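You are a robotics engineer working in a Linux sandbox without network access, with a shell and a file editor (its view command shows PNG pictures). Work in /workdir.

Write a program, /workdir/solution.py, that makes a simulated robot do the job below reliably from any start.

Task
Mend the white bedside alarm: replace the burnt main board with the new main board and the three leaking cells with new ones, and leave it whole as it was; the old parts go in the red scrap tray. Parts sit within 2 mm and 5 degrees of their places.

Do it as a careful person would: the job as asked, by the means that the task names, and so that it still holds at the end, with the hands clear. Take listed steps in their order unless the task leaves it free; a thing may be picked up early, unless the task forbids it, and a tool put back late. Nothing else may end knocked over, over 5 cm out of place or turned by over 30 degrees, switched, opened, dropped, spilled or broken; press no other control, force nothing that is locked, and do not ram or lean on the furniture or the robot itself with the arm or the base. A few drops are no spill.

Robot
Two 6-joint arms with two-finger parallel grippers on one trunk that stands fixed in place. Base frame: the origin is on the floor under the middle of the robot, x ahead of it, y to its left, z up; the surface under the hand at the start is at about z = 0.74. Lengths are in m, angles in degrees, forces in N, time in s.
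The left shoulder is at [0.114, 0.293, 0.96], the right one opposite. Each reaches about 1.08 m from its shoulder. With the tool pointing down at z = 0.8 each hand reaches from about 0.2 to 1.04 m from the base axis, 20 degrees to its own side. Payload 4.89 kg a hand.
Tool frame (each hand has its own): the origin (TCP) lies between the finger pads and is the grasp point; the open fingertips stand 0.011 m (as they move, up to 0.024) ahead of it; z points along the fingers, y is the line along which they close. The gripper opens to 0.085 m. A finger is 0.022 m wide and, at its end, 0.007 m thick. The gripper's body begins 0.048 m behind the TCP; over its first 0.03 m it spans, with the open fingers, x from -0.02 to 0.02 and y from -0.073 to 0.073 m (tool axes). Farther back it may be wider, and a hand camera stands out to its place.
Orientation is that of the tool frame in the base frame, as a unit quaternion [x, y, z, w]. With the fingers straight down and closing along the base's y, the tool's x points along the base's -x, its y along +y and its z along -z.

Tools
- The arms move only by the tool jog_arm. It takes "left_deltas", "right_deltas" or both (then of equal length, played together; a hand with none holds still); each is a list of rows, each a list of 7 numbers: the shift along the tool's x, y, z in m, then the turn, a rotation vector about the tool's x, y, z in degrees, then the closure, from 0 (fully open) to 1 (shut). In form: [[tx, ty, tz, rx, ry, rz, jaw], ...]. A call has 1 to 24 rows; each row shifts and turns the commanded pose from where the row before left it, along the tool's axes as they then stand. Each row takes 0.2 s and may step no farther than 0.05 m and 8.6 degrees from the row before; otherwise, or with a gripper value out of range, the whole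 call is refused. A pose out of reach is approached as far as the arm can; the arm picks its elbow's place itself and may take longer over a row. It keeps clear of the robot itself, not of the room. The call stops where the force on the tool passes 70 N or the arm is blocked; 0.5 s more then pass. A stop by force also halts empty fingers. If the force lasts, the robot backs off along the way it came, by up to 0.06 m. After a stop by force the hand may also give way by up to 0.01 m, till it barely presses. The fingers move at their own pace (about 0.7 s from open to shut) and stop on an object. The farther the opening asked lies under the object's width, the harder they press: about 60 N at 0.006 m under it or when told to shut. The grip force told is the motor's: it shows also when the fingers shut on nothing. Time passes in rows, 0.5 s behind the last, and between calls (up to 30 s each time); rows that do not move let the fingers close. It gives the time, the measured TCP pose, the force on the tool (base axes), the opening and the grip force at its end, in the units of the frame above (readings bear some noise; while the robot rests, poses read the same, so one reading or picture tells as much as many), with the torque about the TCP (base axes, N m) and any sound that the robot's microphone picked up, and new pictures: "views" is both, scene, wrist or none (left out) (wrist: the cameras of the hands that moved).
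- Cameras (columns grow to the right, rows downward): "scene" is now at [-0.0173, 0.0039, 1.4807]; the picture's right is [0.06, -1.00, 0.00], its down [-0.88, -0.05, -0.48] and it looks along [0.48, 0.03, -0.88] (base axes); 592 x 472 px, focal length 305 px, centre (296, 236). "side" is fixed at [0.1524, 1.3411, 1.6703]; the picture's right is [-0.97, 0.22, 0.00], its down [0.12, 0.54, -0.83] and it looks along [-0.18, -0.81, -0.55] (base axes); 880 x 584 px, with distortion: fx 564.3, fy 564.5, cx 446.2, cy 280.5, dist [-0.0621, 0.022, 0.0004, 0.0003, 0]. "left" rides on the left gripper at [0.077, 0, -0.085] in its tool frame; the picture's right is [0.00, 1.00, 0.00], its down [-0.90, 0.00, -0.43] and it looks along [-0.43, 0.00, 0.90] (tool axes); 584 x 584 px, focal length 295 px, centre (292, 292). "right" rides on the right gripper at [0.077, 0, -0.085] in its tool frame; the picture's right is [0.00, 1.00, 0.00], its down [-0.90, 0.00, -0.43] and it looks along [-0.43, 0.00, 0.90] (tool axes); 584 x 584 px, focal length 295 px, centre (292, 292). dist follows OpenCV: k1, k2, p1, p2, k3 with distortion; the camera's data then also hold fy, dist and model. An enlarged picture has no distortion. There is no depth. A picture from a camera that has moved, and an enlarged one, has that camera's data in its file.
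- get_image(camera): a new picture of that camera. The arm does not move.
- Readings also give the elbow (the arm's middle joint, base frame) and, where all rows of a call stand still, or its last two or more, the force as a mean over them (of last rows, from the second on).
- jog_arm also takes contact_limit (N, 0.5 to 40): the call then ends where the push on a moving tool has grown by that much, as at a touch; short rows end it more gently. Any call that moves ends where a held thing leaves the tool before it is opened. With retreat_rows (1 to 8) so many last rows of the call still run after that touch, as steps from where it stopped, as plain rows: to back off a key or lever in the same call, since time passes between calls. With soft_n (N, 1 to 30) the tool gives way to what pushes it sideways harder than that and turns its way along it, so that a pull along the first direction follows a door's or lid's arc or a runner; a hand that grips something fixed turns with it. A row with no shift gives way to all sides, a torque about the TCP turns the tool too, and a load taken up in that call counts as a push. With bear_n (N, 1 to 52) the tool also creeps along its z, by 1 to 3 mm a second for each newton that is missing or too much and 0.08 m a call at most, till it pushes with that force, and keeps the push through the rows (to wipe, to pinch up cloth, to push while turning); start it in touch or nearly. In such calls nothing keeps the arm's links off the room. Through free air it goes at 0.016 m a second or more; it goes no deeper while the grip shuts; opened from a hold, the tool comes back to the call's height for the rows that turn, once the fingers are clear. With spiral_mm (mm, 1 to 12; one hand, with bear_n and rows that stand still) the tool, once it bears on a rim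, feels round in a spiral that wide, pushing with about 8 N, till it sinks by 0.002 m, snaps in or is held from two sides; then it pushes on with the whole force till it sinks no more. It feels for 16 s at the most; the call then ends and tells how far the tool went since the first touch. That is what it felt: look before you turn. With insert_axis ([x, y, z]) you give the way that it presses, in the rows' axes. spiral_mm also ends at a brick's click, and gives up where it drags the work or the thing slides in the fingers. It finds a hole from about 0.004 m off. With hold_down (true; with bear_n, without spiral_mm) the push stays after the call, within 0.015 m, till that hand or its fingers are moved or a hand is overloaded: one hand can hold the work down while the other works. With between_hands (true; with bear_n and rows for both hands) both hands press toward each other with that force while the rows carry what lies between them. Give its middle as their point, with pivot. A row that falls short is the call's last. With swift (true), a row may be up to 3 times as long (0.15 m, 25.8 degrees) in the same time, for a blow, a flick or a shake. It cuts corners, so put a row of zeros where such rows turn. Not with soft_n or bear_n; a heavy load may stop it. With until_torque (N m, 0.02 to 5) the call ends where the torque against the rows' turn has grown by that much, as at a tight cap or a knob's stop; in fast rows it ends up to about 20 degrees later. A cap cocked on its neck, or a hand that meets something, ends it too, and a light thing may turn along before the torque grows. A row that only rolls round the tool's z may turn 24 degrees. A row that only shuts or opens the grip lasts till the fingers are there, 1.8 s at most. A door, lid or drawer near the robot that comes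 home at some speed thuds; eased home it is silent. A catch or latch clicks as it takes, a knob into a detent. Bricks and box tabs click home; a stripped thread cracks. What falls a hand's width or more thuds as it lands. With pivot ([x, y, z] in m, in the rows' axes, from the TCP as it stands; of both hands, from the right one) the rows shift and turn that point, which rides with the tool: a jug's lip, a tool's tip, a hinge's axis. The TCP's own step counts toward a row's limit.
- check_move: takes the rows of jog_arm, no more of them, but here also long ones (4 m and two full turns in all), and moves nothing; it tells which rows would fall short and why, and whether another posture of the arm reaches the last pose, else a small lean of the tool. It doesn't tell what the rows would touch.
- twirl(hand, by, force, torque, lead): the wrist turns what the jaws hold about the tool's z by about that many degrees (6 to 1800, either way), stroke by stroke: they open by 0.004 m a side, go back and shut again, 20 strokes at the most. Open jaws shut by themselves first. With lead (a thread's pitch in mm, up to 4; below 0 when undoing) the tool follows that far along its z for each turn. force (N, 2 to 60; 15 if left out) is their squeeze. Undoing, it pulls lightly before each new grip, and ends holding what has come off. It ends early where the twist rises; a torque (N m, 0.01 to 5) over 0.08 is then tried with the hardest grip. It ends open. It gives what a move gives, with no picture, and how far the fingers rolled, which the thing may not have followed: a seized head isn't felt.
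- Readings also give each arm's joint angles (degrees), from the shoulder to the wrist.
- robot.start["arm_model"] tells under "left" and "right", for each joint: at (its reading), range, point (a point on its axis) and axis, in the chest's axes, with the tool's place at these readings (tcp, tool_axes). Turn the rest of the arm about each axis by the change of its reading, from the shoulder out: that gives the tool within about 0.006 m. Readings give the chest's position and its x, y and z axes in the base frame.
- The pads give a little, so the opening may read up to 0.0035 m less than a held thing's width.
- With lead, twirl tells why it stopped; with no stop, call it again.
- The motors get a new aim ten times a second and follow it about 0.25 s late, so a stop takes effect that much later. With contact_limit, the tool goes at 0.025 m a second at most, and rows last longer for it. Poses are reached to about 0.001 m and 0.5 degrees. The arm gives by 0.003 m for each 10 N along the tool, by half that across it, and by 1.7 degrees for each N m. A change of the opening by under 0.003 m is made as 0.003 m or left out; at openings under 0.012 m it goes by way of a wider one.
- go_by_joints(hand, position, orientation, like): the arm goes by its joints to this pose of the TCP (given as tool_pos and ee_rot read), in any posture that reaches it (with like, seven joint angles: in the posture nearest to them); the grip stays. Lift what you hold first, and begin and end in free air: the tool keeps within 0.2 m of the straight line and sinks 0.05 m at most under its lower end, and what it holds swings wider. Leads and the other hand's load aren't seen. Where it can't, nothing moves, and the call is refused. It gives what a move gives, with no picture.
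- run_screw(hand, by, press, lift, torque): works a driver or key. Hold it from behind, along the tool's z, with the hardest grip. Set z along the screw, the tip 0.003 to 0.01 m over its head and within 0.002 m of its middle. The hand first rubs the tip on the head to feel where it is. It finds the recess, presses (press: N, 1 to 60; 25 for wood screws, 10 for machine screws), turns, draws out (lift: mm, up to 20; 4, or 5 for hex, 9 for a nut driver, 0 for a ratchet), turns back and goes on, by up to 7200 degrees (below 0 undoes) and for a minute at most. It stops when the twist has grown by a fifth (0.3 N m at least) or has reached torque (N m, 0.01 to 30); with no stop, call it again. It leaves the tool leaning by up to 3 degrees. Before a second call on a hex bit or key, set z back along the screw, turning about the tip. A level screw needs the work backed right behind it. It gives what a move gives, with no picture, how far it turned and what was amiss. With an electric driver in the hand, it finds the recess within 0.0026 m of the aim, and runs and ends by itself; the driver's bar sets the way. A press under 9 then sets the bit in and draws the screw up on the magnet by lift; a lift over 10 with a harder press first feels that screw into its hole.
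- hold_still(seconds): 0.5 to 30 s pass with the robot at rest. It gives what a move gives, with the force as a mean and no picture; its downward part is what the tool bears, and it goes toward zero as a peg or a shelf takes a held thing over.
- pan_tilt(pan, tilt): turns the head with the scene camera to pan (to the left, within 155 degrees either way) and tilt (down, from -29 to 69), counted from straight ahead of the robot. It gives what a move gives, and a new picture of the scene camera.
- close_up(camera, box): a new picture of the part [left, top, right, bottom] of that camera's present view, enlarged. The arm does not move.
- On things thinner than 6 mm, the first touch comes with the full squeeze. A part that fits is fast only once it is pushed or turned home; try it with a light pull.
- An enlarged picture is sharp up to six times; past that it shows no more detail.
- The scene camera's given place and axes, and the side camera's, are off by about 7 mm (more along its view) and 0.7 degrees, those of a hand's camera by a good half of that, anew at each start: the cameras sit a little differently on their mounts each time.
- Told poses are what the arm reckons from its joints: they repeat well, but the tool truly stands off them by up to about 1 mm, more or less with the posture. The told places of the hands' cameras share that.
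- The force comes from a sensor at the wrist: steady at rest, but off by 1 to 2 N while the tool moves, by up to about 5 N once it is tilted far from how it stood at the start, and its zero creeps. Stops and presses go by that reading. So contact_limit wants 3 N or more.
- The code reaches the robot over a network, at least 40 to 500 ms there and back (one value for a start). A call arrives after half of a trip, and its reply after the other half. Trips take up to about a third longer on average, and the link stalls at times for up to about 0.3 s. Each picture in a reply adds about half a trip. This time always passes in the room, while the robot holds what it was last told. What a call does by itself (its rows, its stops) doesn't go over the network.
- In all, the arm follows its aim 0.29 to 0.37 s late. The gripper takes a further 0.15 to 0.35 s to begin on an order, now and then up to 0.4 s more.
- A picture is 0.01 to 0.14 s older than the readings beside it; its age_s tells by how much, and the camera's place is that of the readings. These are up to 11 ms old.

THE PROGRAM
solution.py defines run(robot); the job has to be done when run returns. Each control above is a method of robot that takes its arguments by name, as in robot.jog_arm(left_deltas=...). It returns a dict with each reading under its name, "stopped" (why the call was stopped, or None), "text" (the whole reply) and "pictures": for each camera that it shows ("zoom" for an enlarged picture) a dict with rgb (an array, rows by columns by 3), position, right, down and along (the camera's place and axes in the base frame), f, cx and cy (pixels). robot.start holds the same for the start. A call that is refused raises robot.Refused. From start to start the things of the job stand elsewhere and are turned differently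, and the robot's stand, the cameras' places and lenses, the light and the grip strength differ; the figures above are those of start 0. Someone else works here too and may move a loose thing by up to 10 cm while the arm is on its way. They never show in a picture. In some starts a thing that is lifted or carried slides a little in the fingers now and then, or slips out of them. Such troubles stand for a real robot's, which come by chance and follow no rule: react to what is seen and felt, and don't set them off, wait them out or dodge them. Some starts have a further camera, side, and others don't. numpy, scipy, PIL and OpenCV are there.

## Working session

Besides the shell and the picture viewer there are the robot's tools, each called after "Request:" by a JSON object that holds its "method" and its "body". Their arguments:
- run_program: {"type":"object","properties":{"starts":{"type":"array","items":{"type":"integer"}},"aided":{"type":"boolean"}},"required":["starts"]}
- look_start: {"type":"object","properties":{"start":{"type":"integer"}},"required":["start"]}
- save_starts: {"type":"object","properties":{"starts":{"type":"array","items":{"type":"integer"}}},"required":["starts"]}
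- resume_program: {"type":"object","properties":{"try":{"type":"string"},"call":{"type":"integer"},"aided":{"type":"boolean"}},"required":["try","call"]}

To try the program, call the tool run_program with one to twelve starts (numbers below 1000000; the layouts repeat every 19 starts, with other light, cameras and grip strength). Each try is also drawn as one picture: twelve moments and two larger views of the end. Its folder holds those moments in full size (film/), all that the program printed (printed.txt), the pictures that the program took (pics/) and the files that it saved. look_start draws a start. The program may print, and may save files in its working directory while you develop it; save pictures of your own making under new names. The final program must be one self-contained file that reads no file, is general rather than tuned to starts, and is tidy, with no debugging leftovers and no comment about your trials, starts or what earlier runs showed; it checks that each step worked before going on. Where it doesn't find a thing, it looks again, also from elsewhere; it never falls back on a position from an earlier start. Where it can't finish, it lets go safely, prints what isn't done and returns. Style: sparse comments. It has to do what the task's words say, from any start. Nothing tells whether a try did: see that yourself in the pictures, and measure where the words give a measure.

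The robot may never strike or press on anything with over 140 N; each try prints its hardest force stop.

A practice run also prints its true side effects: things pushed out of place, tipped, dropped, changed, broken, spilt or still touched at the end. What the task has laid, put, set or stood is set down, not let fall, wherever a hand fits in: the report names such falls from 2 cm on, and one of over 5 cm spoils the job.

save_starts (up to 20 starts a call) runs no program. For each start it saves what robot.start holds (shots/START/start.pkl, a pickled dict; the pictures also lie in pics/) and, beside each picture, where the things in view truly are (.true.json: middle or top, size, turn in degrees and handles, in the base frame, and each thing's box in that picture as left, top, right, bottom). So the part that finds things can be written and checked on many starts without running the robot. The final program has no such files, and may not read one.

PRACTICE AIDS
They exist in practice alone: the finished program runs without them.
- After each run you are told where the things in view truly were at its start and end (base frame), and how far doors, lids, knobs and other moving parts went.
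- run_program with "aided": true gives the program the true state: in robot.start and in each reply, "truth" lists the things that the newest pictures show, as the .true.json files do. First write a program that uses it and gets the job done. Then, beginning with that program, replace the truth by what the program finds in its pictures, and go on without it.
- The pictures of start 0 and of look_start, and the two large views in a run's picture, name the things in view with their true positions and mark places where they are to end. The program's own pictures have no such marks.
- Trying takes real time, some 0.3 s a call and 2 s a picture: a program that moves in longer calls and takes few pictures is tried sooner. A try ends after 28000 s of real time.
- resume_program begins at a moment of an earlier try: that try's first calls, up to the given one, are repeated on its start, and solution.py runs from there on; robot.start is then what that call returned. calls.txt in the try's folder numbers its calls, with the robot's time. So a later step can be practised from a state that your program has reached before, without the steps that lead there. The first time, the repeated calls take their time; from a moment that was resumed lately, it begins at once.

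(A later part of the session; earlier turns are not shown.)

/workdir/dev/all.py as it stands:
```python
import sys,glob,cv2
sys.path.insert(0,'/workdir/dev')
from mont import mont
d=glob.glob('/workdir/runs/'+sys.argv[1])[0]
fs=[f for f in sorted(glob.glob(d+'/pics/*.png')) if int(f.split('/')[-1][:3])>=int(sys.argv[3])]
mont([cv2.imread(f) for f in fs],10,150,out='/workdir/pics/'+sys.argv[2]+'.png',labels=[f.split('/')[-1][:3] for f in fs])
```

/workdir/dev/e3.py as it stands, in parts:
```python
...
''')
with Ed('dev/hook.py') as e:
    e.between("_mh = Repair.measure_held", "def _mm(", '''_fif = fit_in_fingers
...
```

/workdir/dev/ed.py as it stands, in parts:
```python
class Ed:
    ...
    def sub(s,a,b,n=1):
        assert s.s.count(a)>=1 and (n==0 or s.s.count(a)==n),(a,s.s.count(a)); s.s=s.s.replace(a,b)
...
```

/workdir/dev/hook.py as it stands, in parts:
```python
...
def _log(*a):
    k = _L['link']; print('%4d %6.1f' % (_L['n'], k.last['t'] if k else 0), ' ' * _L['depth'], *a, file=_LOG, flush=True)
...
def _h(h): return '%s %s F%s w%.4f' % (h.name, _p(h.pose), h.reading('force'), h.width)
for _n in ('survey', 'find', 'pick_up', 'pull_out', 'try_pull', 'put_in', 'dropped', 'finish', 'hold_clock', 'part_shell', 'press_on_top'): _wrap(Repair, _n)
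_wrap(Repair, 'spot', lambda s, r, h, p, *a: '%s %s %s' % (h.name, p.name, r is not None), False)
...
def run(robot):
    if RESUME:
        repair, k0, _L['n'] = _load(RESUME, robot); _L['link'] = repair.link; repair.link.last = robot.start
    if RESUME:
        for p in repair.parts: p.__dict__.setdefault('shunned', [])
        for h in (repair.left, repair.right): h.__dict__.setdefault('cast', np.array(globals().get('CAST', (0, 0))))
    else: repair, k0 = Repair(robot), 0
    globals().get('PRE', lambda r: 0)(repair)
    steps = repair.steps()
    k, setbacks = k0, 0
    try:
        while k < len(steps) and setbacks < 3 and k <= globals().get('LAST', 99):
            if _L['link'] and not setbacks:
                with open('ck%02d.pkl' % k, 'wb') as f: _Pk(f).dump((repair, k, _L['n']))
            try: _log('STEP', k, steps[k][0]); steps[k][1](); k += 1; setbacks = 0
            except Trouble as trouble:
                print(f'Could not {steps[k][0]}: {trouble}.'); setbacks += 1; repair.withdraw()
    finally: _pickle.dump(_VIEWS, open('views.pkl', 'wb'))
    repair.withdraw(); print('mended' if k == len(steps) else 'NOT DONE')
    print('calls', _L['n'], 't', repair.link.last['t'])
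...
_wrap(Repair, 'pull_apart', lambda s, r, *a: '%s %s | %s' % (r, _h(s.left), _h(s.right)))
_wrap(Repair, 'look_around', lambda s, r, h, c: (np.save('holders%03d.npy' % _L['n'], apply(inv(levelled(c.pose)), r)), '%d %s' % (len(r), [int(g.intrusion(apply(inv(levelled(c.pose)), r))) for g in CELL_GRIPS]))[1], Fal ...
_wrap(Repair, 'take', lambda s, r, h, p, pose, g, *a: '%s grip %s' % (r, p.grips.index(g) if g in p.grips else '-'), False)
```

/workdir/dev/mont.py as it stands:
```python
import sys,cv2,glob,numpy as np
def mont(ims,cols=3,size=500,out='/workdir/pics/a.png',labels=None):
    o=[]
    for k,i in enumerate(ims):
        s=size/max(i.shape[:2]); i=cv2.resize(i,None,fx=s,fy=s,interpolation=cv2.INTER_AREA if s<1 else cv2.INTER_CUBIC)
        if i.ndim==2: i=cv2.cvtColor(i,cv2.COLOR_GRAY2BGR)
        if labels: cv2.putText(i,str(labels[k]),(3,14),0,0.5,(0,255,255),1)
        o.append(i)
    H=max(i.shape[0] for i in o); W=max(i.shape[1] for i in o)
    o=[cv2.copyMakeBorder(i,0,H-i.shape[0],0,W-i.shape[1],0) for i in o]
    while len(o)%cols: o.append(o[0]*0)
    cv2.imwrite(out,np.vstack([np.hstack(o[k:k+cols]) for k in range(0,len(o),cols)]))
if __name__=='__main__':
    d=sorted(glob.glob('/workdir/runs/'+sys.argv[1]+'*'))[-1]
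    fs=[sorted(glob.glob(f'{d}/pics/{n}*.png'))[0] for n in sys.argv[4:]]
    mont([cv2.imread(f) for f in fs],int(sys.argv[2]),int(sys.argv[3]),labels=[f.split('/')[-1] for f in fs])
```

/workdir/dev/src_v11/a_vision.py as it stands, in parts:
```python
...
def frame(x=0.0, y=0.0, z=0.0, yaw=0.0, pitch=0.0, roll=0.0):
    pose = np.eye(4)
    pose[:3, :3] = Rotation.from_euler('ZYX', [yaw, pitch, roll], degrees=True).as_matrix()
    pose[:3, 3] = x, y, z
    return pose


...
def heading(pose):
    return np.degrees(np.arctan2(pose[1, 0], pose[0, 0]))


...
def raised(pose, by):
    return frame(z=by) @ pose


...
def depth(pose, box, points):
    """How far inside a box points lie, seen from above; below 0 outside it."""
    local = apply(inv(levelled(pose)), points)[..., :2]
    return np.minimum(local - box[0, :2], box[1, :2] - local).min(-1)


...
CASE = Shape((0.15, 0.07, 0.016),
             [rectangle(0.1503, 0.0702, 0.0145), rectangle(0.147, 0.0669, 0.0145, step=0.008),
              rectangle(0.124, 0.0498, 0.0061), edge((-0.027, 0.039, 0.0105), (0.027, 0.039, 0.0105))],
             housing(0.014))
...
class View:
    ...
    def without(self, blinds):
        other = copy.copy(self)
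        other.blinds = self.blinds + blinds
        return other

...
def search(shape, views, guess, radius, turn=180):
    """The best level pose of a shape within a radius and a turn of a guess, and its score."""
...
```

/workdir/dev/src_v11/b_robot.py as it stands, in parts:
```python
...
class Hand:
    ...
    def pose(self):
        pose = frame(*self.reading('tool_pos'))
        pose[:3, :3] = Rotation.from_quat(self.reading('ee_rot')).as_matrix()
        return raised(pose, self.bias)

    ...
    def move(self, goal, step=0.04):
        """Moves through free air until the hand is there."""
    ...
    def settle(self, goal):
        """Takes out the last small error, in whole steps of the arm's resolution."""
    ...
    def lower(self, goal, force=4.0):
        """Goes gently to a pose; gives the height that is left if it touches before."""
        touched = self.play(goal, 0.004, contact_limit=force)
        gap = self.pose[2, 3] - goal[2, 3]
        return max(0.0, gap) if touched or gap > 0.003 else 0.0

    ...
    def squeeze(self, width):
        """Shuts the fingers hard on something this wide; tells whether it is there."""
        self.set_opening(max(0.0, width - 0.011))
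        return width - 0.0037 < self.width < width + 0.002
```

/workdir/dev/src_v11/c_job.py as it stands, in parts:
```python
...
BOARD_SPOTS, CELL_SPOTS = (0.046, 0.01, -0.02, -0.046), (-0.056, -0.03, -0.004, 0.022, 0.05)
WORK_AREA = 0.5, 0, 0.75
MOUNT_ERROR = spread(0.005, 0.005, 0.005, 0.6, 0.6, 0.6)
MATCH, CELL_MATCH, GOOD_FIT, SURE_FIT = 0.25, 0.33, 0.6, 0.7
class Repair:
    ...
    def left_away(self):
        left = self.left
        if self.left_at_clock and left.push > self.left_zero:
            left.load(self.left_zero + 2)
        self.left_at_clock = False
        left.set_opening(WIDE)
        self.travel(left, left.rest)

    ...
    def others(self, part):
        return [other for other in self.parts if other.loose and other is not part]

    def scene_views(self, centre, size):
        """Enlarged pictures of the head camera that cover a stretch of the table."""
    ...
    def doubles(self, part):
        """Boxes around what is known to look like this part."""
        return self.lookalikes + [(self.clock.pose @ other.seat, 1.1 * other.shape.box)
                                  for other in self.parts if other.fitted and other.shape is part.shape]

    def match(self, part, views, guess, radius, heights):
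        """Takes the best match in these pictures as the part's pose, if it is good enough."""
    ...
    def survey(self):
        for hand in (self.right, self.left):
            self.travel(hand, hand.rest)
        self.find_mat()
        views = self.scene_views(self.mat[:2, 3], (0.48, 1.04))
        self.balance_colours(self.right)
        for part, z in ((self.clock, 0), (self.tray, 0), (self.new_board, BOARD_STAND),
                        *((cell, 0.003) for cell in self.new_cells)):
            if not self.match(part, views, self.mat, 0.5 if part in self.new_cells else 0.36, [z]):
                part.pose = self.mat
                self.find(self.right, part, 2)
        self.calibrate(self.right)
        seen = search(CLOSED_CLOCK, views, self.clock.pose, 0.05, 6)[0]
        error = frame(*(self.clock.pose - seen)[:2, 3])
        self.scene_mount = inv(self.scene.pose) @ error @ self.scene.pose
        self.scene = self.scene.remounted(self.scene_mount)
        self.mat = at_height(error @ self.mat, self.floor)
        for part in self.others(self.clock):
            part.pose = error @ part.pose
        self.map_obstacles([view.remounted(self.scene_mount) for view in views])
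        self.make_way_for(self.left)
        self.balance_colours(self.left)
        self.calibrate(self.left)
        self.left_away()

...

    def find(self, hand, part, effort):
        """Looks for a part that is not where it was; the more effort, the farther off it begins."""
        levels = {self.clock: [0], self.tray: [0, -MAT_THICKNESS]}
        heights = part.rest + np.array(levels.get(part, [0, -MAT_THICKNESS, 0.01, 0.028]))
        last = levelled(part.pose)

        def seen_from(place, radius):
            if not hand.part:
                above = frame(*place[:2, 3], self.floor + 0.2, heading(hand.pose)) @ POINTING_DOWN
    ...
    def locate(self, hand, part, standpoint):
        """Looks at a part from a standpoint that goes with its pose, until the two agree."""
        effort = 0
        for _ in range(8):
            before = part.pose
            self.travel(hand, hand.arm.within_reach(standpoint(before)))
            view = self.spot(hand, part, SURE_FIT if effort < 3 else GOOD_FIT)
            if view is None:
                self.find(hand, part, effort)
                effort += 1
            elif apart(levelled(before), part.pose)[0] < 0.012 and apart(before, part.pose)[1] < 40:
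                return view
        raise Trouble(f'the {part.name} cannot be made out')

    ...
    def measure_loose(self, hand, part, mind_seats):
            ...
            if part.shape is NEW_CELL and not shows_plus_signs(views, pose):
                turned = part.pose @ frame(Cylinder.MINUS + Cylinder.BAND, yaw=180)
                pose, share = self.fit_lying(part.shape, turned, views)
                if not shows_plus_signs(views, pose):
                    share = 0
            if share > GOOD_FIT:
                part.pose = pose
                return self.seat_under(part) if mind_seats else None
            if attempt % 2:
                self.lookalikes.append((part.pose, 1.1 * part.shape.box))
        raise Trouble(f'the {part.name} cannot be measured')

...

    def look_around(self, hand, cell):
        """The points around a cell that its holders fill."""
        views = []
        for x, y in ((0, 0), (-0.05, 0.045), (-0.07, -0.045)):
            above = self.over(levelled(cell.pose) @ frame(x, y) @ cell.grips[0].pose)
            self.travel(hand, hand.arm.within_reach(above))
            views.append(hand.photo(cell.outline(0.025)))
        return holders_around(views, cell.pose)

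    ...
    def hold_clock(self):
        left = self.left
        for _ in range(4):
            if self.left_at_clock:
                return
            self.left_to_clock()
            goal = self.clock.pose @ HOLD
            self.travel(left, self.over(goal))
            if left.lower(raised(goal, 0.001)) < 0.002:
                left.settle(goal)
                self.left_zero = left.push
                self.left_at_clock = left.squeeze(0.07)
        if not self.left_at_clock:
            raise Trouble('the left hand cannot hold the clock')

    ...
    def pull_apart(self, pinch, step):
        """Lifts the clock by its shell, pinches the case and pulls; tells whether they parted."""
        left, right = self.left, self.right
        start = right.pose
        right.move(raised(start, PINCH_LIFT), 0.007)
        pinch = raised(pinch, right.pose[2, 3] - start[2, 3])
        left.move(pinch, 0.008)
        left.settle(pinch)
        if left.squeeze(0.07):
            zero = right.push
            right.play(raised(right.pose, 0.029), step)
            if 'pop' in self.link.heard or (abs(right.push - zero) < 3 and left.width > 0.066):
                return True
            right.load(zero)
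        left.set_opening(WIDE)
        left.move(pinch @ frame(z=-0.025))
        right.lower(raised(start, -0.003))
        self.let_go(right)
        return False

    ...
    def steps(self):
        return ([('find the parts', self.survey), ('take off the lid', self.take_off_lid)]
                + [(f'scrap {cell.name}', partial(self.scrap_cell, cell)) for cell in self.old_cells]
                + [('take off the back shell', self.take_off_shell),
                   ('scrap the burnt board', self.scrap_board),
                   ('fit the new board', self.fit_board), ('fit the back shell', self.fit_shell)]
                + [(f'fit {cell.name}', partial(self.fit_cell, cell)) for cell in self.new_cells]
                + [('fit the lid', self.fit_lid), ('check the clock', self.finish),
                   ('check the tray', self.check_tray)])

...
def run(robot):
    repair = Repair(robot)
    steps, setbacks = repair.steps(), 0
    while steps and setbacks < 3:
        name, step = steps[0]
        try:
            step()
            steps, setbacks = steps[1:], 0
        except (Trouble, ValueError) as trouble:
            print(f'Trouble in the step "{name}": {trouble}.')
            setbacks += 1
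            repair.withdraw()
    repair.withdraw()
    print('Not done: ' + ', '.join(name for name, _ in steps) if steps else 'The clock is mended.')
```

View /workdir/pics/a.png

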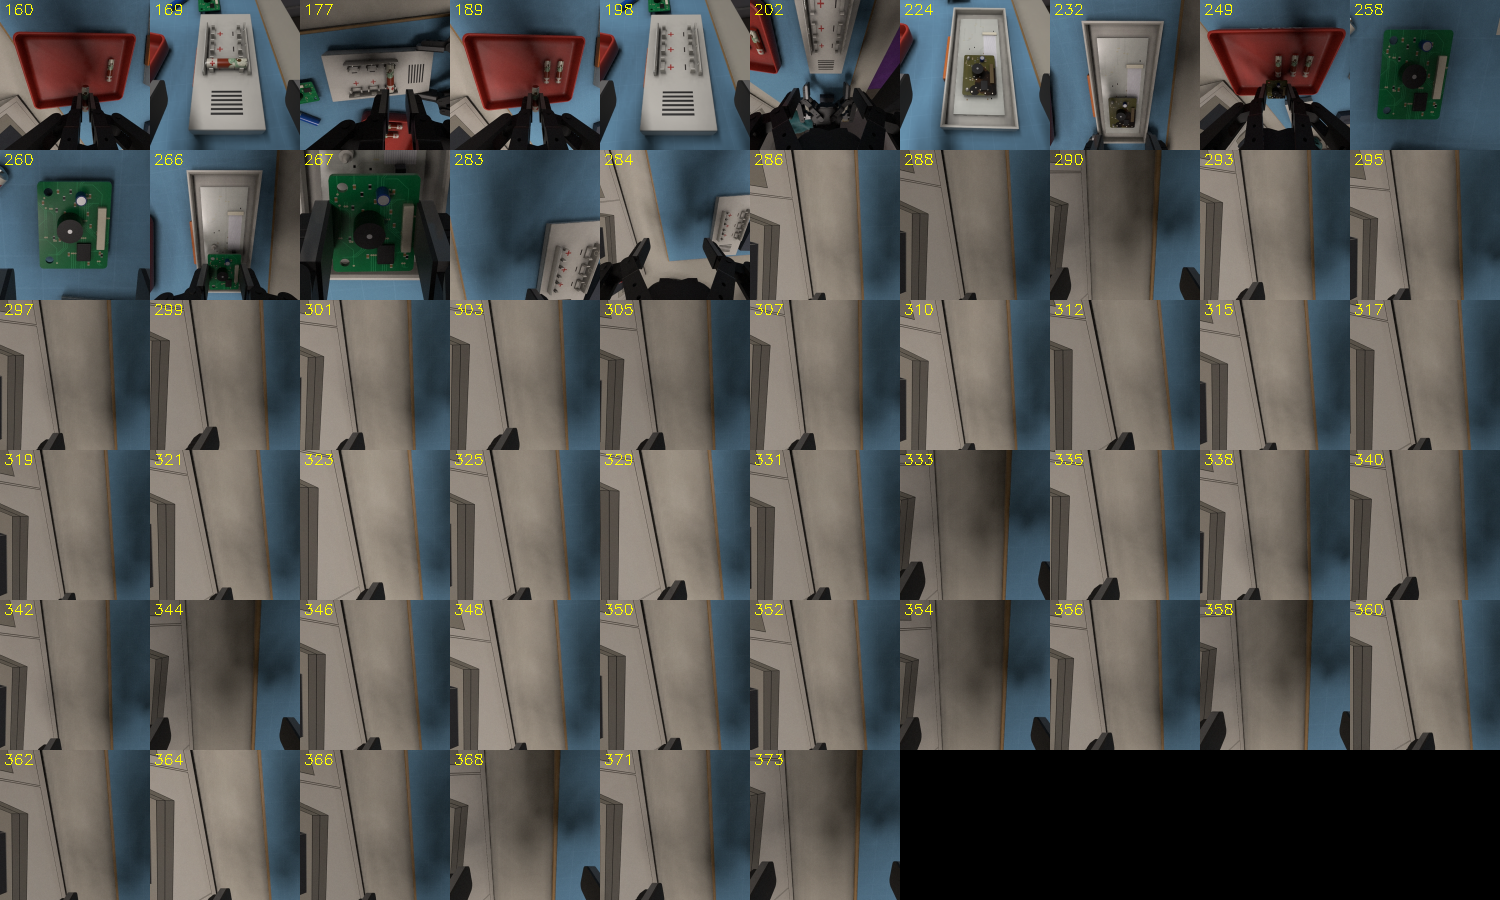

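View /workdir/pics/b.png

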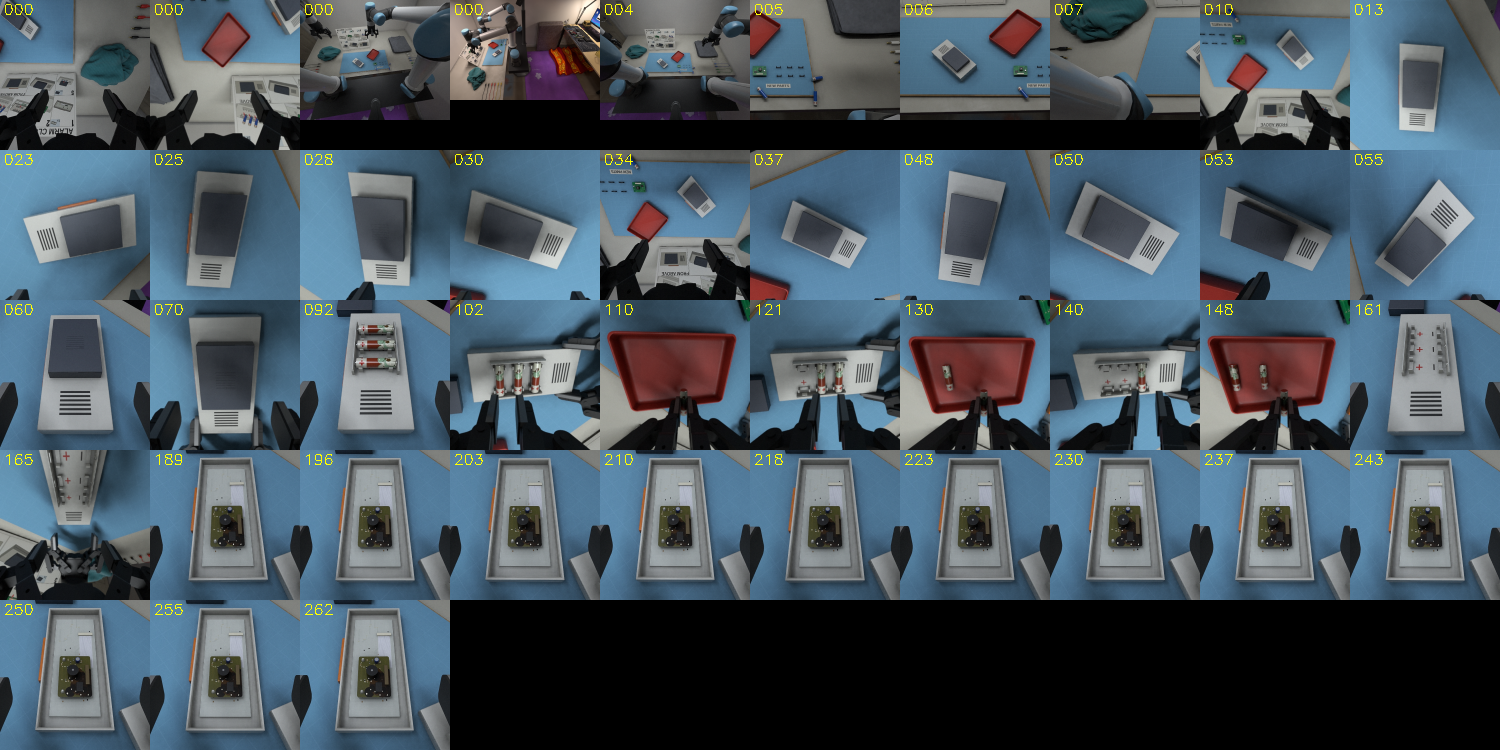

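```bash
cd /workdir
diff <(sed -n '/def spot/,/def calibrate/p;/def measure_loose/,/def crowded/p' dev/src_v10/c_job.py) <(sed -n '/def spot/,/def calibrate/p;/def measure_loose/,/def seat_under/p' src/c_job.py) | head -70
for s in 126 145 50 107 12; do for d in runs/0[45]*_start$s; do [ -f $d/log.txt ] && { echo $d; grep -A1 "transfer right back shell" $d/log.txt | grep free_place | cut -c1-120; }; done; done
python3 - <<'EOF'
import glob,re,collections,numpy as np
d=collections.defaultdict(list)
for f in glob.glob('/workdir/runs/05[34]_*/log.txt')+glob.glob('/workdir/runs/04[49]_*/log.txt'):
    for l in open(f):
        m=re.search(r'search (\w+) r ([\d.]+) \(.*\) ([\d.]+)$',l)
        if m: d[m[1],'near' if float(m[2])<0.06 else 'far'].append(float(m[3]))
for k in sorted(d): print(k,len(d[k]),np.percentile(d[k],[0,3,10,25,50,100]).round(2))
EOF
```

```text
6,7c6,14
<         near = (0.015, 10) if part in (self.clock, self.tray) else (0.018, 30)
<         pose, score = search(part.shape, [view], levelled(part.pose), *near)
---
>         near, guesses = (0.015, 10), [levelled(part.pose)]
>         if part.seat is not None:
>             near = 0.018, 30
>             if depth(self.clock.pose, CASE.box, part.pose[:3, 3]) > -0.01:
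>                 view = view.without(self.doubles(part))
>                 heights = part.rest, part.seat[2, 3] - 0.001, part.seat[2, 3] + 0.004
>                 guesses = [at_height(guesses[0], self.floor + z) for z in heights]
>         pose, score = max((search(part.shape, [view], guess, *near) for guess in guesses),
>                           key=lambda found: found[1])
34,35c41,43
<     def measure_loose(self, hand, part):
<         """The full pose of a loose part, from a picture from its side and one from its grip."""
---
>     def measure_loose(self, hand, part, mind_seats):
>         """The full pose of a loose part, from a picture from its side and one from its grip.
>         Gives the seat in the clock that it has fallen into, if there is one."""
43a52,53
>             if mind_seats and self.seat_under(part) is not None:
>                 return self.seat_under(part)
61c71
<                 return
---
>                 return self.seat_under(part) if mind_seats else None
66c76
<     def crowded(self, part, grip):
---
>     def seat_under(self, part):
runs/053_start126
 149  283.4   = free_place (0.3380 0.3143 0.7506 y-116.2 p0.0)
runs/044_start50
 145  332.9   = free_place (0.3567 0.3139 0.7506 y-134.2 p0.0)
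runs/046_start107
 143  288.0   = free_place (0.3372 0.3143 0.7509 y-116.2 p0.0)
runs/047_start107
runs/048_start107
('CASE', 'near') 162 [0.22 0.27 0.29 0.36 0.55 0.88]
('CLOSED_CLOCK', 'far') 40 [0.54 0.57 0.59 0.68 0.7  0.85]
('CLOSED_CLOCK', 'near') 256 [0.57 0.6  0.63 0.79 0.83 0.96]
('LID', 'far') 12 [0.29 0.3  0.34 0.41 0.72 0.91]
('LID', 'near') 42 [0.1  0.13 0.75 0.86 0.89 0.97]
('MAT', 'far') 99 [0.01 0.07 0.2  0.32 0.49 0.83]
('NEW_BOARD', 'far') 43 [0.4  0.48 0.76 0.78 0.82 0.9 ]
('NEW_BOARD', 'near') 46 [0.03 0.39 0.55 0.77 0.78 0.81]
('NEW_CELL', 'far') 133 [0.2  0.42 0.47 0.54 0.62 0.8 ]
('NEW_CELL', 'near') 241 [0.   0.57 0.67 0.76 0.83 0.92]
('OLD_BOARD', 'far') 38 [0.77 0.77 0.78 0.79 0.84 0.92]
('OLD_CELL', 'far') 118 [0.55 0.59 0.6  0.63 0.66 0.77]
('OLD_CELL', 'near') 1 [0.63 0.63 0.63 0.63 0.63 0.63]
('OPEN_BAY', 'far') 3 [0.19 0.19 0.19 0.2  0.21 0.35]
('OPEN_BAY', 'near') 423 [0.04 0.27 0.37 0.43 0.53 0.93]
('SHELL', 'far') 4 [0.28 0.3  0.34 0.44 0.5  0.69]
('SHELL', 'near') 43 [0.07 0.68 0.75 0.8  0.83 0.87]
('TRAY', 'far') 39 [0.71 0.71 0.72 0.76 0.8  0.91]
('TRAY', 'near') 199 [0.37 0.44 0.45 0.49 0.53 0.93]
```

```bash
cd /workdir && for d in runs/065_*; do echo -n "$(basename $d):$(grep -c hold_still $d/calls.txt) "; done; python3 dev/all.py 065_start309 a 180; cd dev; cat bay.py
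```

```text
065_start304:0 065_start305:0 065_start306:0 065_start307:0 065_start308:0 065_start309:0 065_start310:0 065_start311:0 065_start312:0 065_start313:0 065_start314:0 065_start316:0 import sys,glob,cv2,numpy as np
# raw picture with the most cell blue among the last ones of each run (no hook needed)
ims=[]
for d in sorted(glob.glob('/workdir/runs/'+sys.argv[1]+'*'),key=lambda d:int(d.split('start')[-1])):
    fs=sorted(glob.glob(d+'/pics/*_zoom.png'))[-int(sys.argv[2]) if len(sys.argv)>2 else -9:]
    def blue(f):
        a=cv2.imread(f).astype(float)+8; return ((a[...,0]/a[...,1]>1.7)&(a[...,0]>60))
    def score(f):
        m=blue(f).astype(np.uint8); n,_,st,_=cv2.connectedComponentsWithStats(m); return min(3,(st[1:,4]>250).sum())
    f=max(fs[::-1],key=score); im=cv2.imread(f); ys,xs=np.nonzero(blue(f)); cx,cy=int(np.median(xs)),int(np.median(ys)); r=150
    im=cv2.copyMakeBorder(im,r,r,r,r,0)[cy:cy+2*r,cx:cx+2*r]
    im=cv2.resize(np.clip(im*210./np.percentile(im,97),0,255).astype(np.uint8),(260,260),interpolation=cv2.INTER_AREA); cv2.putText(im,d.split('/')[-1],(3,14),0,.5,(0,0,255)); ims.append(im)
while len(ims)%5: ims.append(ims[0]*0)
cv2.imwrite('/workdir/pics/a.png',np.vstack([np.hstack(ims[i:i+5]) for i in range(0,len(ims),5)]))
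```

View /workdir/pics/a.png

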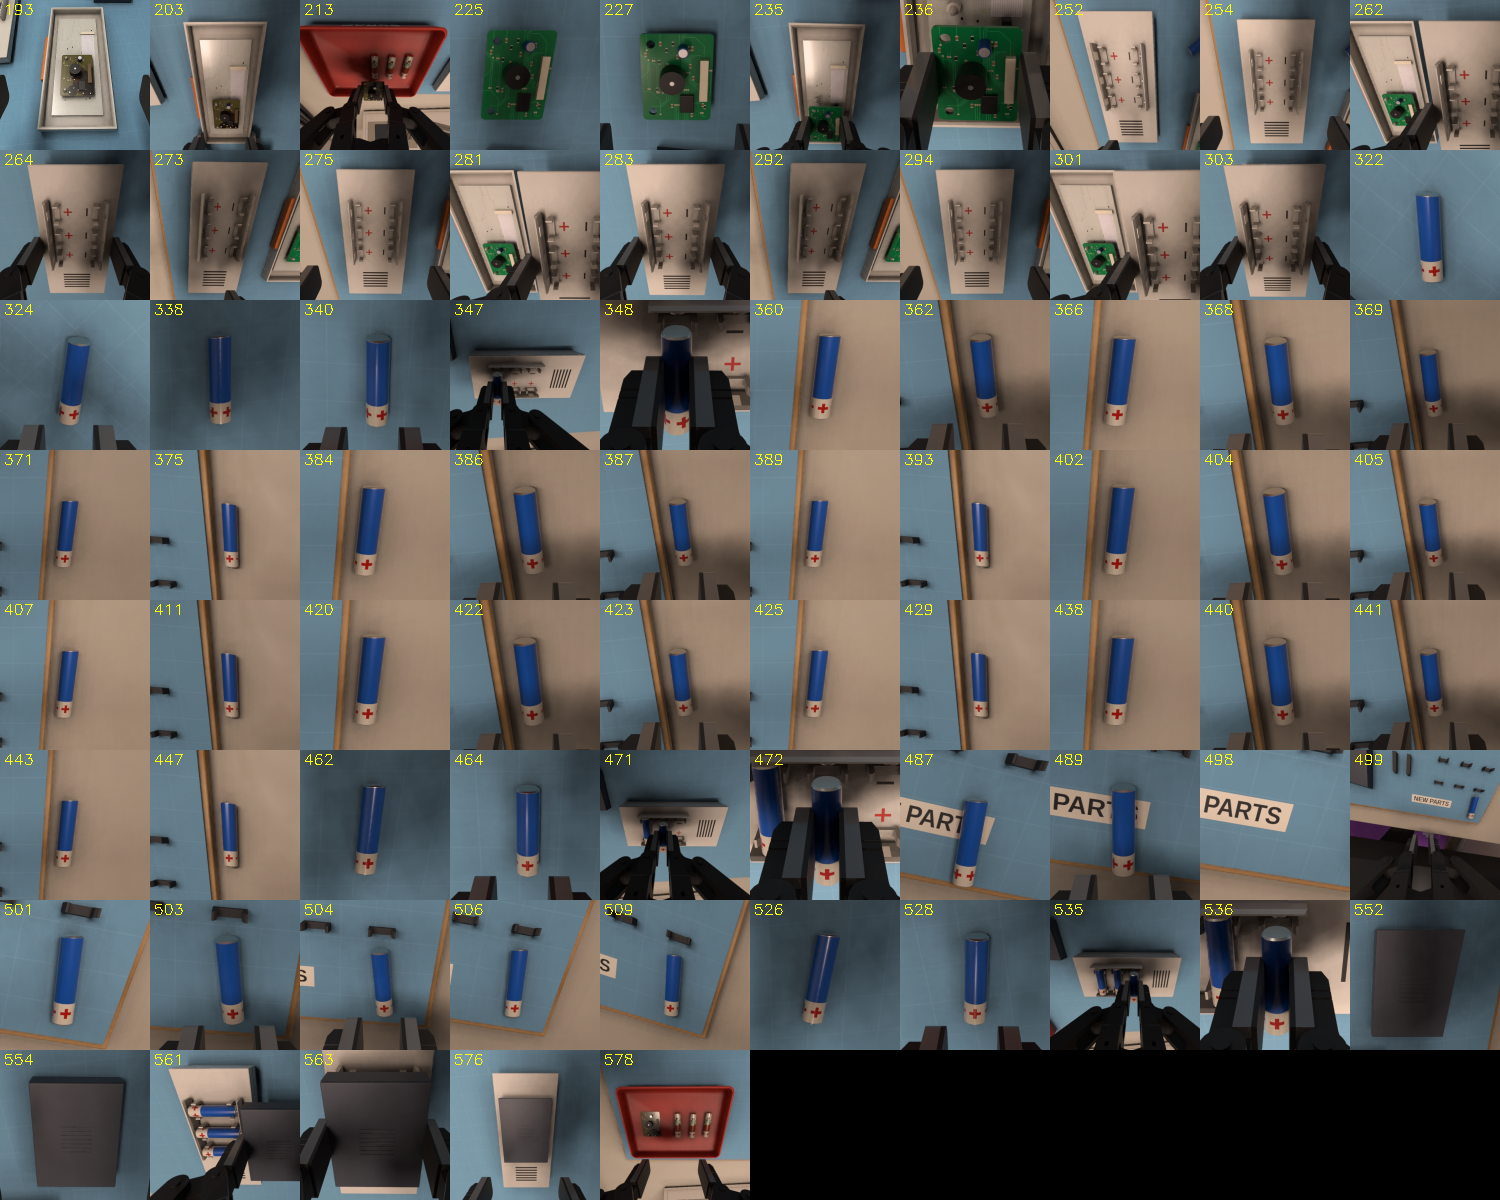

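```bash
cd /workdir && python3 - <<'EOF'
import sys; sys.path.insert(0,'dev')
from ed import Ed
with Ed('src/c_job.py') as e:
    e.sub("""    def find(self, hand, part, effort):""",
'''    def look_again(self):
        """Finds all loose things anew with the head camera, since any of them may have been moved."""
        parts, self.lookalikes = self.others(None), []
        views = self.scene_views(self.mat[:2, 3], SURVEYED) if parts else []
        for part in parts:
            middle = frame(*self.mat[:3, 3], heading(part.pose))
            self.match(part, views, middle, 0.5, [part.pose[2, 3] - self.floor])

    def find(self, hand, part, effort):''')
    e.sub("(0.48, 1.04))","SURVEYED)",2)
    e.sub("WORK_AREA = 0.5, 0, 0.75\n","WORK_AREA, SURVEYED = (0.5, 0, 0.75), (0.48, 1.04)\n")
    e.sub("""            near = 0.018, 30
            if depth(self.clock.pose, CASE.box, part.pose[:3, 3]) > -0.01:
                view = view.without(self.doubles(part))
""","""            view, near = view.without(self.doubles(part)), (0.018, 30)
            if depth(self.clock.pose, CASE.box, part.pose[:3, 3]) > -0.01:
""")
    e.sub("""        effort = 0
        for _ in range(8):""","""        effort = 0 if part.seat is None else 1
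        for _ in range(8):""")
    e.sub("""            if attempt % 2:
                self.lookalikes""","""            if attempt == 2:
                self.lookalikes""")
    e.sub("""        left = self.left
        for _ in range(4):
            if self.left_at_clock:""","""        left = self.left
        for _ in range(3):
            if self.left_at_clock:""")
    e.sub("""        left.move(pinch, 0.008)
        left.settle(pinch)
        if left.squeeze(0.07):
            zero""","""        if left.grasp(pinch, 0.07):
            zero""")
    e.sub("""            if left.lower(raised(goal, 0.001)) < 0.002:
                left.settle(goal)
                self.left_zero = left.push
                self.left_at_clock = left.squeeze(0.07)
""","""            if left.lower(raised(goal, 0.001)) < 0.002:
                left.settle(goal)
                self.left_zero = left.push
                self.left_at_clock = left.squeeze(0.07)
""")
    e.sub("""        if left.grasp(pinch, 0.07):
            zero""","""        if left.lower(pinch) < 0.002:
            left.settle(pinch)
            left.squeeze(0.07)
        if left.opening < 0.066 < left.width < 0.072:
            zero""")
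    e.sub("""('check the clock', self.finish),
                   ('check the tray', self.check_tray)])""","""('check the tray', self.check_tray),
                   ('check the clock', self.finish)])""")
    e.sub("""    while steps and setbacks < 3:
        name, step = steps[0]
        try:
            step()""","""    while steps and setbacks < 4:
        name, step = steps[0]
        try:
            if setbacks:
                repair.look_again()
            step()""")
    e.sub("look_around","see_holders",2)
with Ed('dev/hook.py') as e:
    e.sub("'look_around'","'see_holders'")
    e.sub("try: _log('STEP', k, steps[k][0]); steps[k][1]()","try: _log('STEP', k, steps[k][0]); setbacks and repair.look_again(); steps[k][1]()")
    e.sub("setbacks < 3","setbacks < 4")
    e.sub("'press_on_top'): _wrap","'press_on_top', 'look_again', 'move_clock'): _wrap")
EOF
sed -n '/def pull_apart/,/def part_shell/p' src/c_job.py; python3 dev/build.py hook
```

```text
    def pull_apart(self, pinch, step):
        """Lifts the clock by its shell, pinches the case and pulls; tells whether they parted."""
        left, right = self.left, self.right
        start = right.pose
        right.move(raised(start, PINCH_LIFT), 0.007)
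        pinch = raised(pinch, right.pose[2, 3] - start[2, 3])
        if left.lower(pinch) < 0.002:
            left.settle(pinch)
            left.squeeze(0.07)
        if left.opening < 0.066 < left.width < 0.072:
            zero = right.push
            right.play(raised(right.pose, 0.029), step)
            if 'pop' in self.link.heard or (abs(right.push - zero) < 3 and left.width > 0.066):
                return True
            right.load(zero)
        left.set_opening(WIDE)
        left.move(pinch @ frame(z=-0.025))
        right.lower(raised(start, -0.003))
        self.let_go(right)
        return False

    def part_shell(self, step):
1831 lines
```

Request:
{"method": "run_program", "body": {"starts": [308,316,309], "aided": true}}

```text
start 308: the program ran to its end; ended at 681 s after 377 calls; force stops 0; side effects: none; picture: runs/066_start308/film.png
truly, at the start (base frame, m): clock front case middle [0.345, 0.077, 0.759], turned -79.0 degrees; new main board middle [0.349, -0.05, 0.764], turned -94.0 degrees; clock back shell middle [0.344, 0.076, 0.775], turned -79.0 degrees; new cell middle [0.397, -0.066, 0.756], turned 131.0 degrees; new cell middle [0.475, -0.128, 0.756], turned 59.0 degrees; new cell middle [0.269, -0.182, 0.756], turned 153.0 degrees; battery bay lid middle [0.346, 0.063, 0.785], turned -79.0 degrees; red scrap tray top [0.513, 0.047, 0.755], turned -24.0 degrees; leaflet middle [0.772, 0.231, 0.873], turned -99.0 degrees; project board middle [0.433, 0.084, 0.75], turned -94.0 degrees; scrap tray middle [0.513, 0.047, 0.764], turned -24.0 degrees; folded grey t-shirt middle [0.664, -0.441, 0.769], turned -89.0 degrees
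truly, at the end (base frame, m): clock front case middle [0.345, 0.079, 0.759], turned -75.0 degrees; new main board middle [0.337, 0.1, 0.767], turned -75.0 degrees; clock back shell middle [0.343, 0.079, 0.775], turned -75.0 degrees; new cell middle [0.34, 0.088, 0.784], turned -75.0 degrees; new cell middle [0.347, 0.065, 0.784], turned -76.0 degrees; new cell middle [0.353, 0.042, 0.784], turned -75.0 degrees; battery bay lid middle [0.347, 0.065, 0.785], turned -75.0 degrees; burnt main board middle [0.47, 0.066, 0.76], turned -115.0 degrees; leaking cell middle [0.514, 0.047, 0.76], turned -23.0 degrees; leaking cell middle [0.543, 0.035, 0.76], turned -23.0 degrees; leaking cell middle [0.563, 0.025, 0.76], turned -24.0 degrees; red scrap tray top [0.513, 0.047, 0.755], turned -24.0 degrees; teal t-shirt middle [0.594, 0.637, 0.776], its own corners (two of the hem, then the upper outer ends) [[0.539, 0.592, 0.741], [0.576, 0.708, 0.741], [0.517, 0.637, 0.744], [0.618, 0.557, 0.741]], the middle of its top edge [0.553, 0.557, 0.762], 14% lying open; banana plug middle [0.416, 0.748, 0.746], turned 180.0 degrees; banana plug middle [0.416, -0.502, 0.746], turned 0.0 degrees; banana plug middle [0.454, 0.748, 0.746], turned 180.0 degrees
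mended
calls 377 t 680.9

start 316: the program ran to its end; ended at 762 s after 374 calls; force stops 0; side effects: none; picture: runs/066_start316/film.png
truly, at the start (base frame, m): clock front case middle [0.387, 0.168, 0.759], turned -134.0 degrees; new main board middle [0.344, -0.054, 0.764], turned -91.0 degrees; clock back shell middle [0.386, 0.169, 0.775], turned -134.0 degrees; new cell middle [0.268, -0.058, 0.756], turned -54.0 degrees; new cell middle [0.248, -0.226, 0.753], turned 87.0 degrees; new cell middle [0.315, -0.243, 0.753], turned 16.0 degrees; battery bay lid middle [0.376, 0.159, 0.785], turned -134.0 degrees; red scrap tray top [0.496, -0.045, 0.755], turned 139.0 degrees; scrap tray middle [0.496, -0.045, 0.764], turned 139.0 degrees; project board middle [0.422, 0.084, 0.75], turned -91.0 degrees; leaflet middle [0.745, 0.201, 0.873], turned -89.0 degrees; teal t-shirt middle [0.594, 0.587, 0.776], its own corners (two of the hem, then the upper outer ends) [[0.539, 0.542, 0.741], [0.576, 0.658, 0.741], [0.517, 0.587, 0.744], [0.618, 0.507, 0.741]], the middle of its top edge [0.553, 0.507, 0.762], 14% lying open
truly, at the end (base frame, m): clock front case middle [0.389, 0.172, 0.759], turned -132.0 degrees; new main board middle [0.403, 0.19, 0.767], turned -132.0 degrees; clock back shell middle [0.388, 0.173, 0.775], turned -131.0 degrees; new cell middle [0.379, 0.163, 0.784], turned -131.0 degrees; new cell middle [0.363, 0.145, 0.784], turned -132.0 degrees; battery bay lid middle [0.379, 0.163, 0.785], turned -131.0 degrees; burnt main board middle [0.531, -0.074, 0.76], turned -132.0 degrees; leaking cell middle [0.493, -0.04, 0.76], turned -41.0 degrees; leaking cell middle [0.473, -0.024, 0.76], turned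 -41.0 degrees; leaking cell middle [0.454, -0.006, 0.76], turned -41.0 degrees; red scrap tray top [0.496, -0.045, 0.755], turned 139.0 degrees; teal t-shirt middle [0.594, 0.587, 0.776], its own corners (two of the hem, then the upper outer ends) [[0.539, 0.542, 0.741], [0.576, 0.658, 0.741], [0.517, 0.587, 0.744], [0.618, 0.507, 0.741]], the middle of its top edge [0.553, 0.507, 0.762], 14% lying open; banana plug middle [0.416, 0.698, 0.746], turned 180.0 degrees; banana plug middle [0.454, 0.698, 0.746], turned 180.0 degrees; banana plug middle [0.374, 0.698, 0.746], turned 180.0 degrees; banana plug middle [0.336, 0.698, 0.746], turned -180.0 degrees
mended
calls 374 t 761.7

start 309: the program ran to its end; ended at 971 s after 450 calls; force stops 0; side effects: none; picture: runs/066_start309/film.png
truly, at the start (base frame, m): clock front case middle [0.395, 0.15, 0.759], turned -96.0 degrees; new main board middle [0.345, -0.067, 0.764], turned -89.0 degrees; clock back shell middle [0.393, 0.15, 0.775], turned -96.0 degrees; new cell middle [0.288, -0.159, 0.756], turned 100.0 degrees; new cell middle [0.419, 0.017, 0.756], turned 129.0 degrees; new cell middle [0.37, -0.26, 0.745], turned -89.0 degrees; battery bay lid middle [0.391, 0.136, 0.785], turned -96.0 degrees; red scrap tray top [0.496, -0.13, 0.755], turned -89.0 degrees; scrap tray middle [0.496, -0.13, 0.764], turned -89.0 degrees; leaflet middle [0.754, 0.058, 0.873], turned -85.0 degrees; teal t-shirt middle [0.594, 0.587, 0.776], its own corners (two of the hem, then the upper outer ends) [[0.539, 0.542, 0.741], [0.576, 0.658, 0.741], [0.517, 0.587, 0.744], [0.618, 0.507, 0.741]], the middle of its top edge [0.553, 0.507, 0.762], 14% lying open; project board middle [0.417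, 0.074, 0.75], turned -89.0 degrees
truly, at the end (base frame, m): clock front case middle [0.401, 0.152, 0.759], turned -95.0 degrees; new main board middle [0.401, 0.174, 0.767], turned -95.0 degrees; clock back shell middle [0.399, 0.152, 0.775], turned -95.0 degrees; new cell middle [0.4, 0.162, 0.784], turned -95.0 degrees; new cell middle [0.398, 0.138, 0.784], turned -95.0 degrees; new cell middle [0.396, 0.115, 0.784], turned 84.0 degrees; battery bay lid middle [0.398, 0.138, 0.785], turned -95.0 degrees; burnt main board middle [0.5, -0.174, 0.76], turned -179.0 degrees; leaking cell middle [0.496, -0.124, 0.76], turned -89.0 degrees; leaking cell middle [0.497, -0.102, 0.76], turned -89.0 degrees; leaking cell middle [0.496, -0.072, 0.76], turned -89.0 degrees; red scrap tray top [0.496, -0.13, 0.755], turned -89.0 degrees; teal t-shirt middle [0.594, 0.587, 0.776], its own corners (two of the hem, then the upper outer ends) [[0.539, 0.542, 0.741], [0.576, 0.658, 0.741], [0.517, 0.587, 0.744], [0.618, 0.507, 0.741]], the middle of its top edge [0.553, 0.507, 0.762], 14% lying open; banana plug middle [0.416, 0.698, 0.746], turned 180.0 degrees; banana plug middle [0.454, 0.698, 0.746], turned 180.0 degrees; banana plug middle [0.374, 0.698, 0.746], turned 180.0 degrees
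mended
calls 450 t 970.5
```

```bash
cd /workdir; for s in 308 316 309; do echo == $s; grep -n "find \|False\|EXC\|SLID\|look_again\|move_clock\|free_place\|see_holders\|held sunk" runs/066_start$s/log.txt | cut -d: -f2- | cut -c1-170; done
```

```text
== 308
   0    0.0  STEP 0 find the parts
  44   82.0  > move_clock
  57  103.5  = free_place (0.5329 0.2208 0.7508 y-102.4 p0.0)
  77  147.1   = free_place (0.3791 0.3357 0.7508 y-102.0 p0.0)
 185  369.6   = free_place (0.5162 0.2394 0.7508 y-99.6 p0.0)
 231  455.6    held sunk 0.1 1.00 at (0.3445 0.0988 0.7885 y-98.9 p0.3) ~ new main board [0.345, 0.099, 0.793] -99.0 0
 255  492.2    held sunk -0.5 0.97 at (0.3404 0.0782 0.7868 y-99.6 p0.1) ~ clock back shell [0.34, 0.079, 0.801] -100.0 0
 286  540.0    held sunk -0.8 1.00 at (0.3325 0.0405 0.8005 y170.4 p-0.3) ~ new cell [0.333, 0.04, 0.801] -100.0 1
 306  573.1    held sunk -0.8 1.00 at (0.3380 0.0656 0.7995 y170.5 p0.2) ~ new cell [0.339, 0.065, 0.799] -99.0 1
 327  605.7    held sunk -0.3 1.00 at (0.3442 0.0900 0.8002 y170.2 p0.1) ~ new cell [0.345, 0.09, 0.8] -100.0 1
 347  635.5    held sunk 0.0 1.00 at (0.3397 0.0642 0.7951 y-99.5 p-0.2) ~ battery bay lid [0.34, 0.064, 0.803] -99.0 0
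 363  657.0   > move_clock
== 316
   0    0.0  STEP 0 find the parts
  44   94.9  = free_place (0.3544 0.3650 0.7507 y-180.0 p0.0)
  65  143.2   = free_place (0.3187 0.0500 0.7507 y-133.3 p0.0)
 153  338.4   = free_place (0.3544 0.3650 0.7507 y-180.0 p0.0)
 200  439.0    held sunk -0.8 1.00 at (0.4002 0.1899 0.7879 y-131.7 p0.1) ~ new main board [0.4, 0.189, 0.794] -132.0 1
 227  487.0    held sunk -0.5 0.90 at (0.3878 0.1742 0.7868 y-131.8 p-0.1) ~ clock back shell [0.388, 0.174, 0.801] -132.0 0
 257  544.2   = held_squarely False [33.1 0.3 9.7 y-0.9]
 257  544.2    = free_place (0.4258 -0.1425 0.7560 y-131.7 p0.0)
 276  582.7    held sunk -0.8 0.94 at (0.3627 0.1467 0.8020 y138.2 p-0.2) ~ new cell [0.363, 0.147, 0.802] -132.0 1
 298  619.7    held sunk -0.5 1.00 at (0.3788 0.1643 0.7995 y138.3 p0.2) ~ new cell [0.379, 0.164, 0.799] -131.0 2
 317  656.4   = held_squarely False [-7.2 0.3 -3.1 y0.1]
 317  656.4    = free_place (0.4258 -0.1950 0.7560 y-131.6 p0.0)
 335  690.7    held sunk -0.4 0.94 at (0.3936 0.1831 0.7998 y138.5 p-0.0) ~ new cell [0.394, 0.183, 0.8] -131.0 1
 358  731.0    held sunk -0.4 0.90 at (0.3782 0.1619 0.7949 y-131.3 p-0.1) ~ battery bay lid [0.378, 0.162, 0.803] -131.0 0
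== 309
   0    0.0  STEP 0 find the parts
  44   94.9  = free_place (0.5076 0.0752 0.7506 y-88.8 p0.0)
  62  141.2   = free_place (0.3302 0.0190 0.7506 y-95.9 p0.0)
 149  335.1   = free_place (0.5076 0.0752 0.7506 y-88.8 p0.0)
 202  448.2    held sunk -0.6 0.92 at (0.3964 0.1747 0.7895 y-93.7 p0.2) ~ new main board [0.397, 0.175, 0.795] -94.0 1
 228  494.3    held sunk -0.6 0.66 at (0.3970 0.1540 0.7869 y-94.9 p-0.3) ~ clock back shell [0.397, 0.154, 0.801] -96.0 0
 248  532.1    = take False grip 0
 258  550.9    = see_holders 190 [169, 298, 82, 0, 323, 0, 123, 135, 105, 50, 162, 0, 230, 0, 60, 178, 298, 82, 298, 82]
 263  570.6    = take False grip 3
 274  591.3    = see_holders 193 [176, 290, 96, 2, 329, 1, 114, 138, 110, 59, 177, 2, 230, 0, 52, 205, 290, 96, 290, 96]
 279  611.0    = take False grip 5
 290  631.8    = see_holders 187 [163, 280, 94, 2, 322, 0, 123, 129, 94, 62, 163, 1, 231, 0, 61, 179, 280, 94, 280, 94]
 295  651.6    = take False grip 11
 306  672.4    = see_holders 194 [172, 294, 94, 2, 332, 0, 125, 133, 107, 62, 175, 0, 236, 0, 62, 206, 294, 94, 294, 94]
 312  693.6    = take False grip 13
 323  714.6    = see_holders 192 [171, 282, 102, 0, 332, 0, 124, 123, 105, 50, 171, 0, 234, 0, 60, 208, 282, 102, 282, 102]
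 329  731.1   = held_squarely False [-0.1 -3.9 0.1 y-90.1]
 329  731.1    = free_place (0.4912 0.0048 0.7559 y-88.8 p0.0)
 348  774.6    held sunk -0.9 0.94 at (0.3923 0.1155 0.8003 y175.2 p-0.1) ~ new cell [0.393, 0.115, 0.801] 85.0 152
 369  813.6   = held_squarely False [0.0 0.1 0.1 y-7.5]
 369  813.6    = free_place (0.4908 0.0223 0.7559 y-95.7 p0.0)
 389  854.7    held sunk -1.8 1.00 at (0.3955 0.1407 0.7996 y174.4 p0.2) ~ new cell [0.396, 0.141, 0.801] -96.0 0
 410  896.0    held sunk -0.3 1.00 at (0.3987 0.1645 0.8007 y174.7 p-0.0) ~ new cell [0.399, 0.164, 0.801] -95.0 2
 435  939.8    held sunk -0.7 0.99 at (0.3977 0.1378 0.7938 y-95.5 p-0.1) ~ battery bay lid [0.398, 0.138, 0.802] -95.0 0
```

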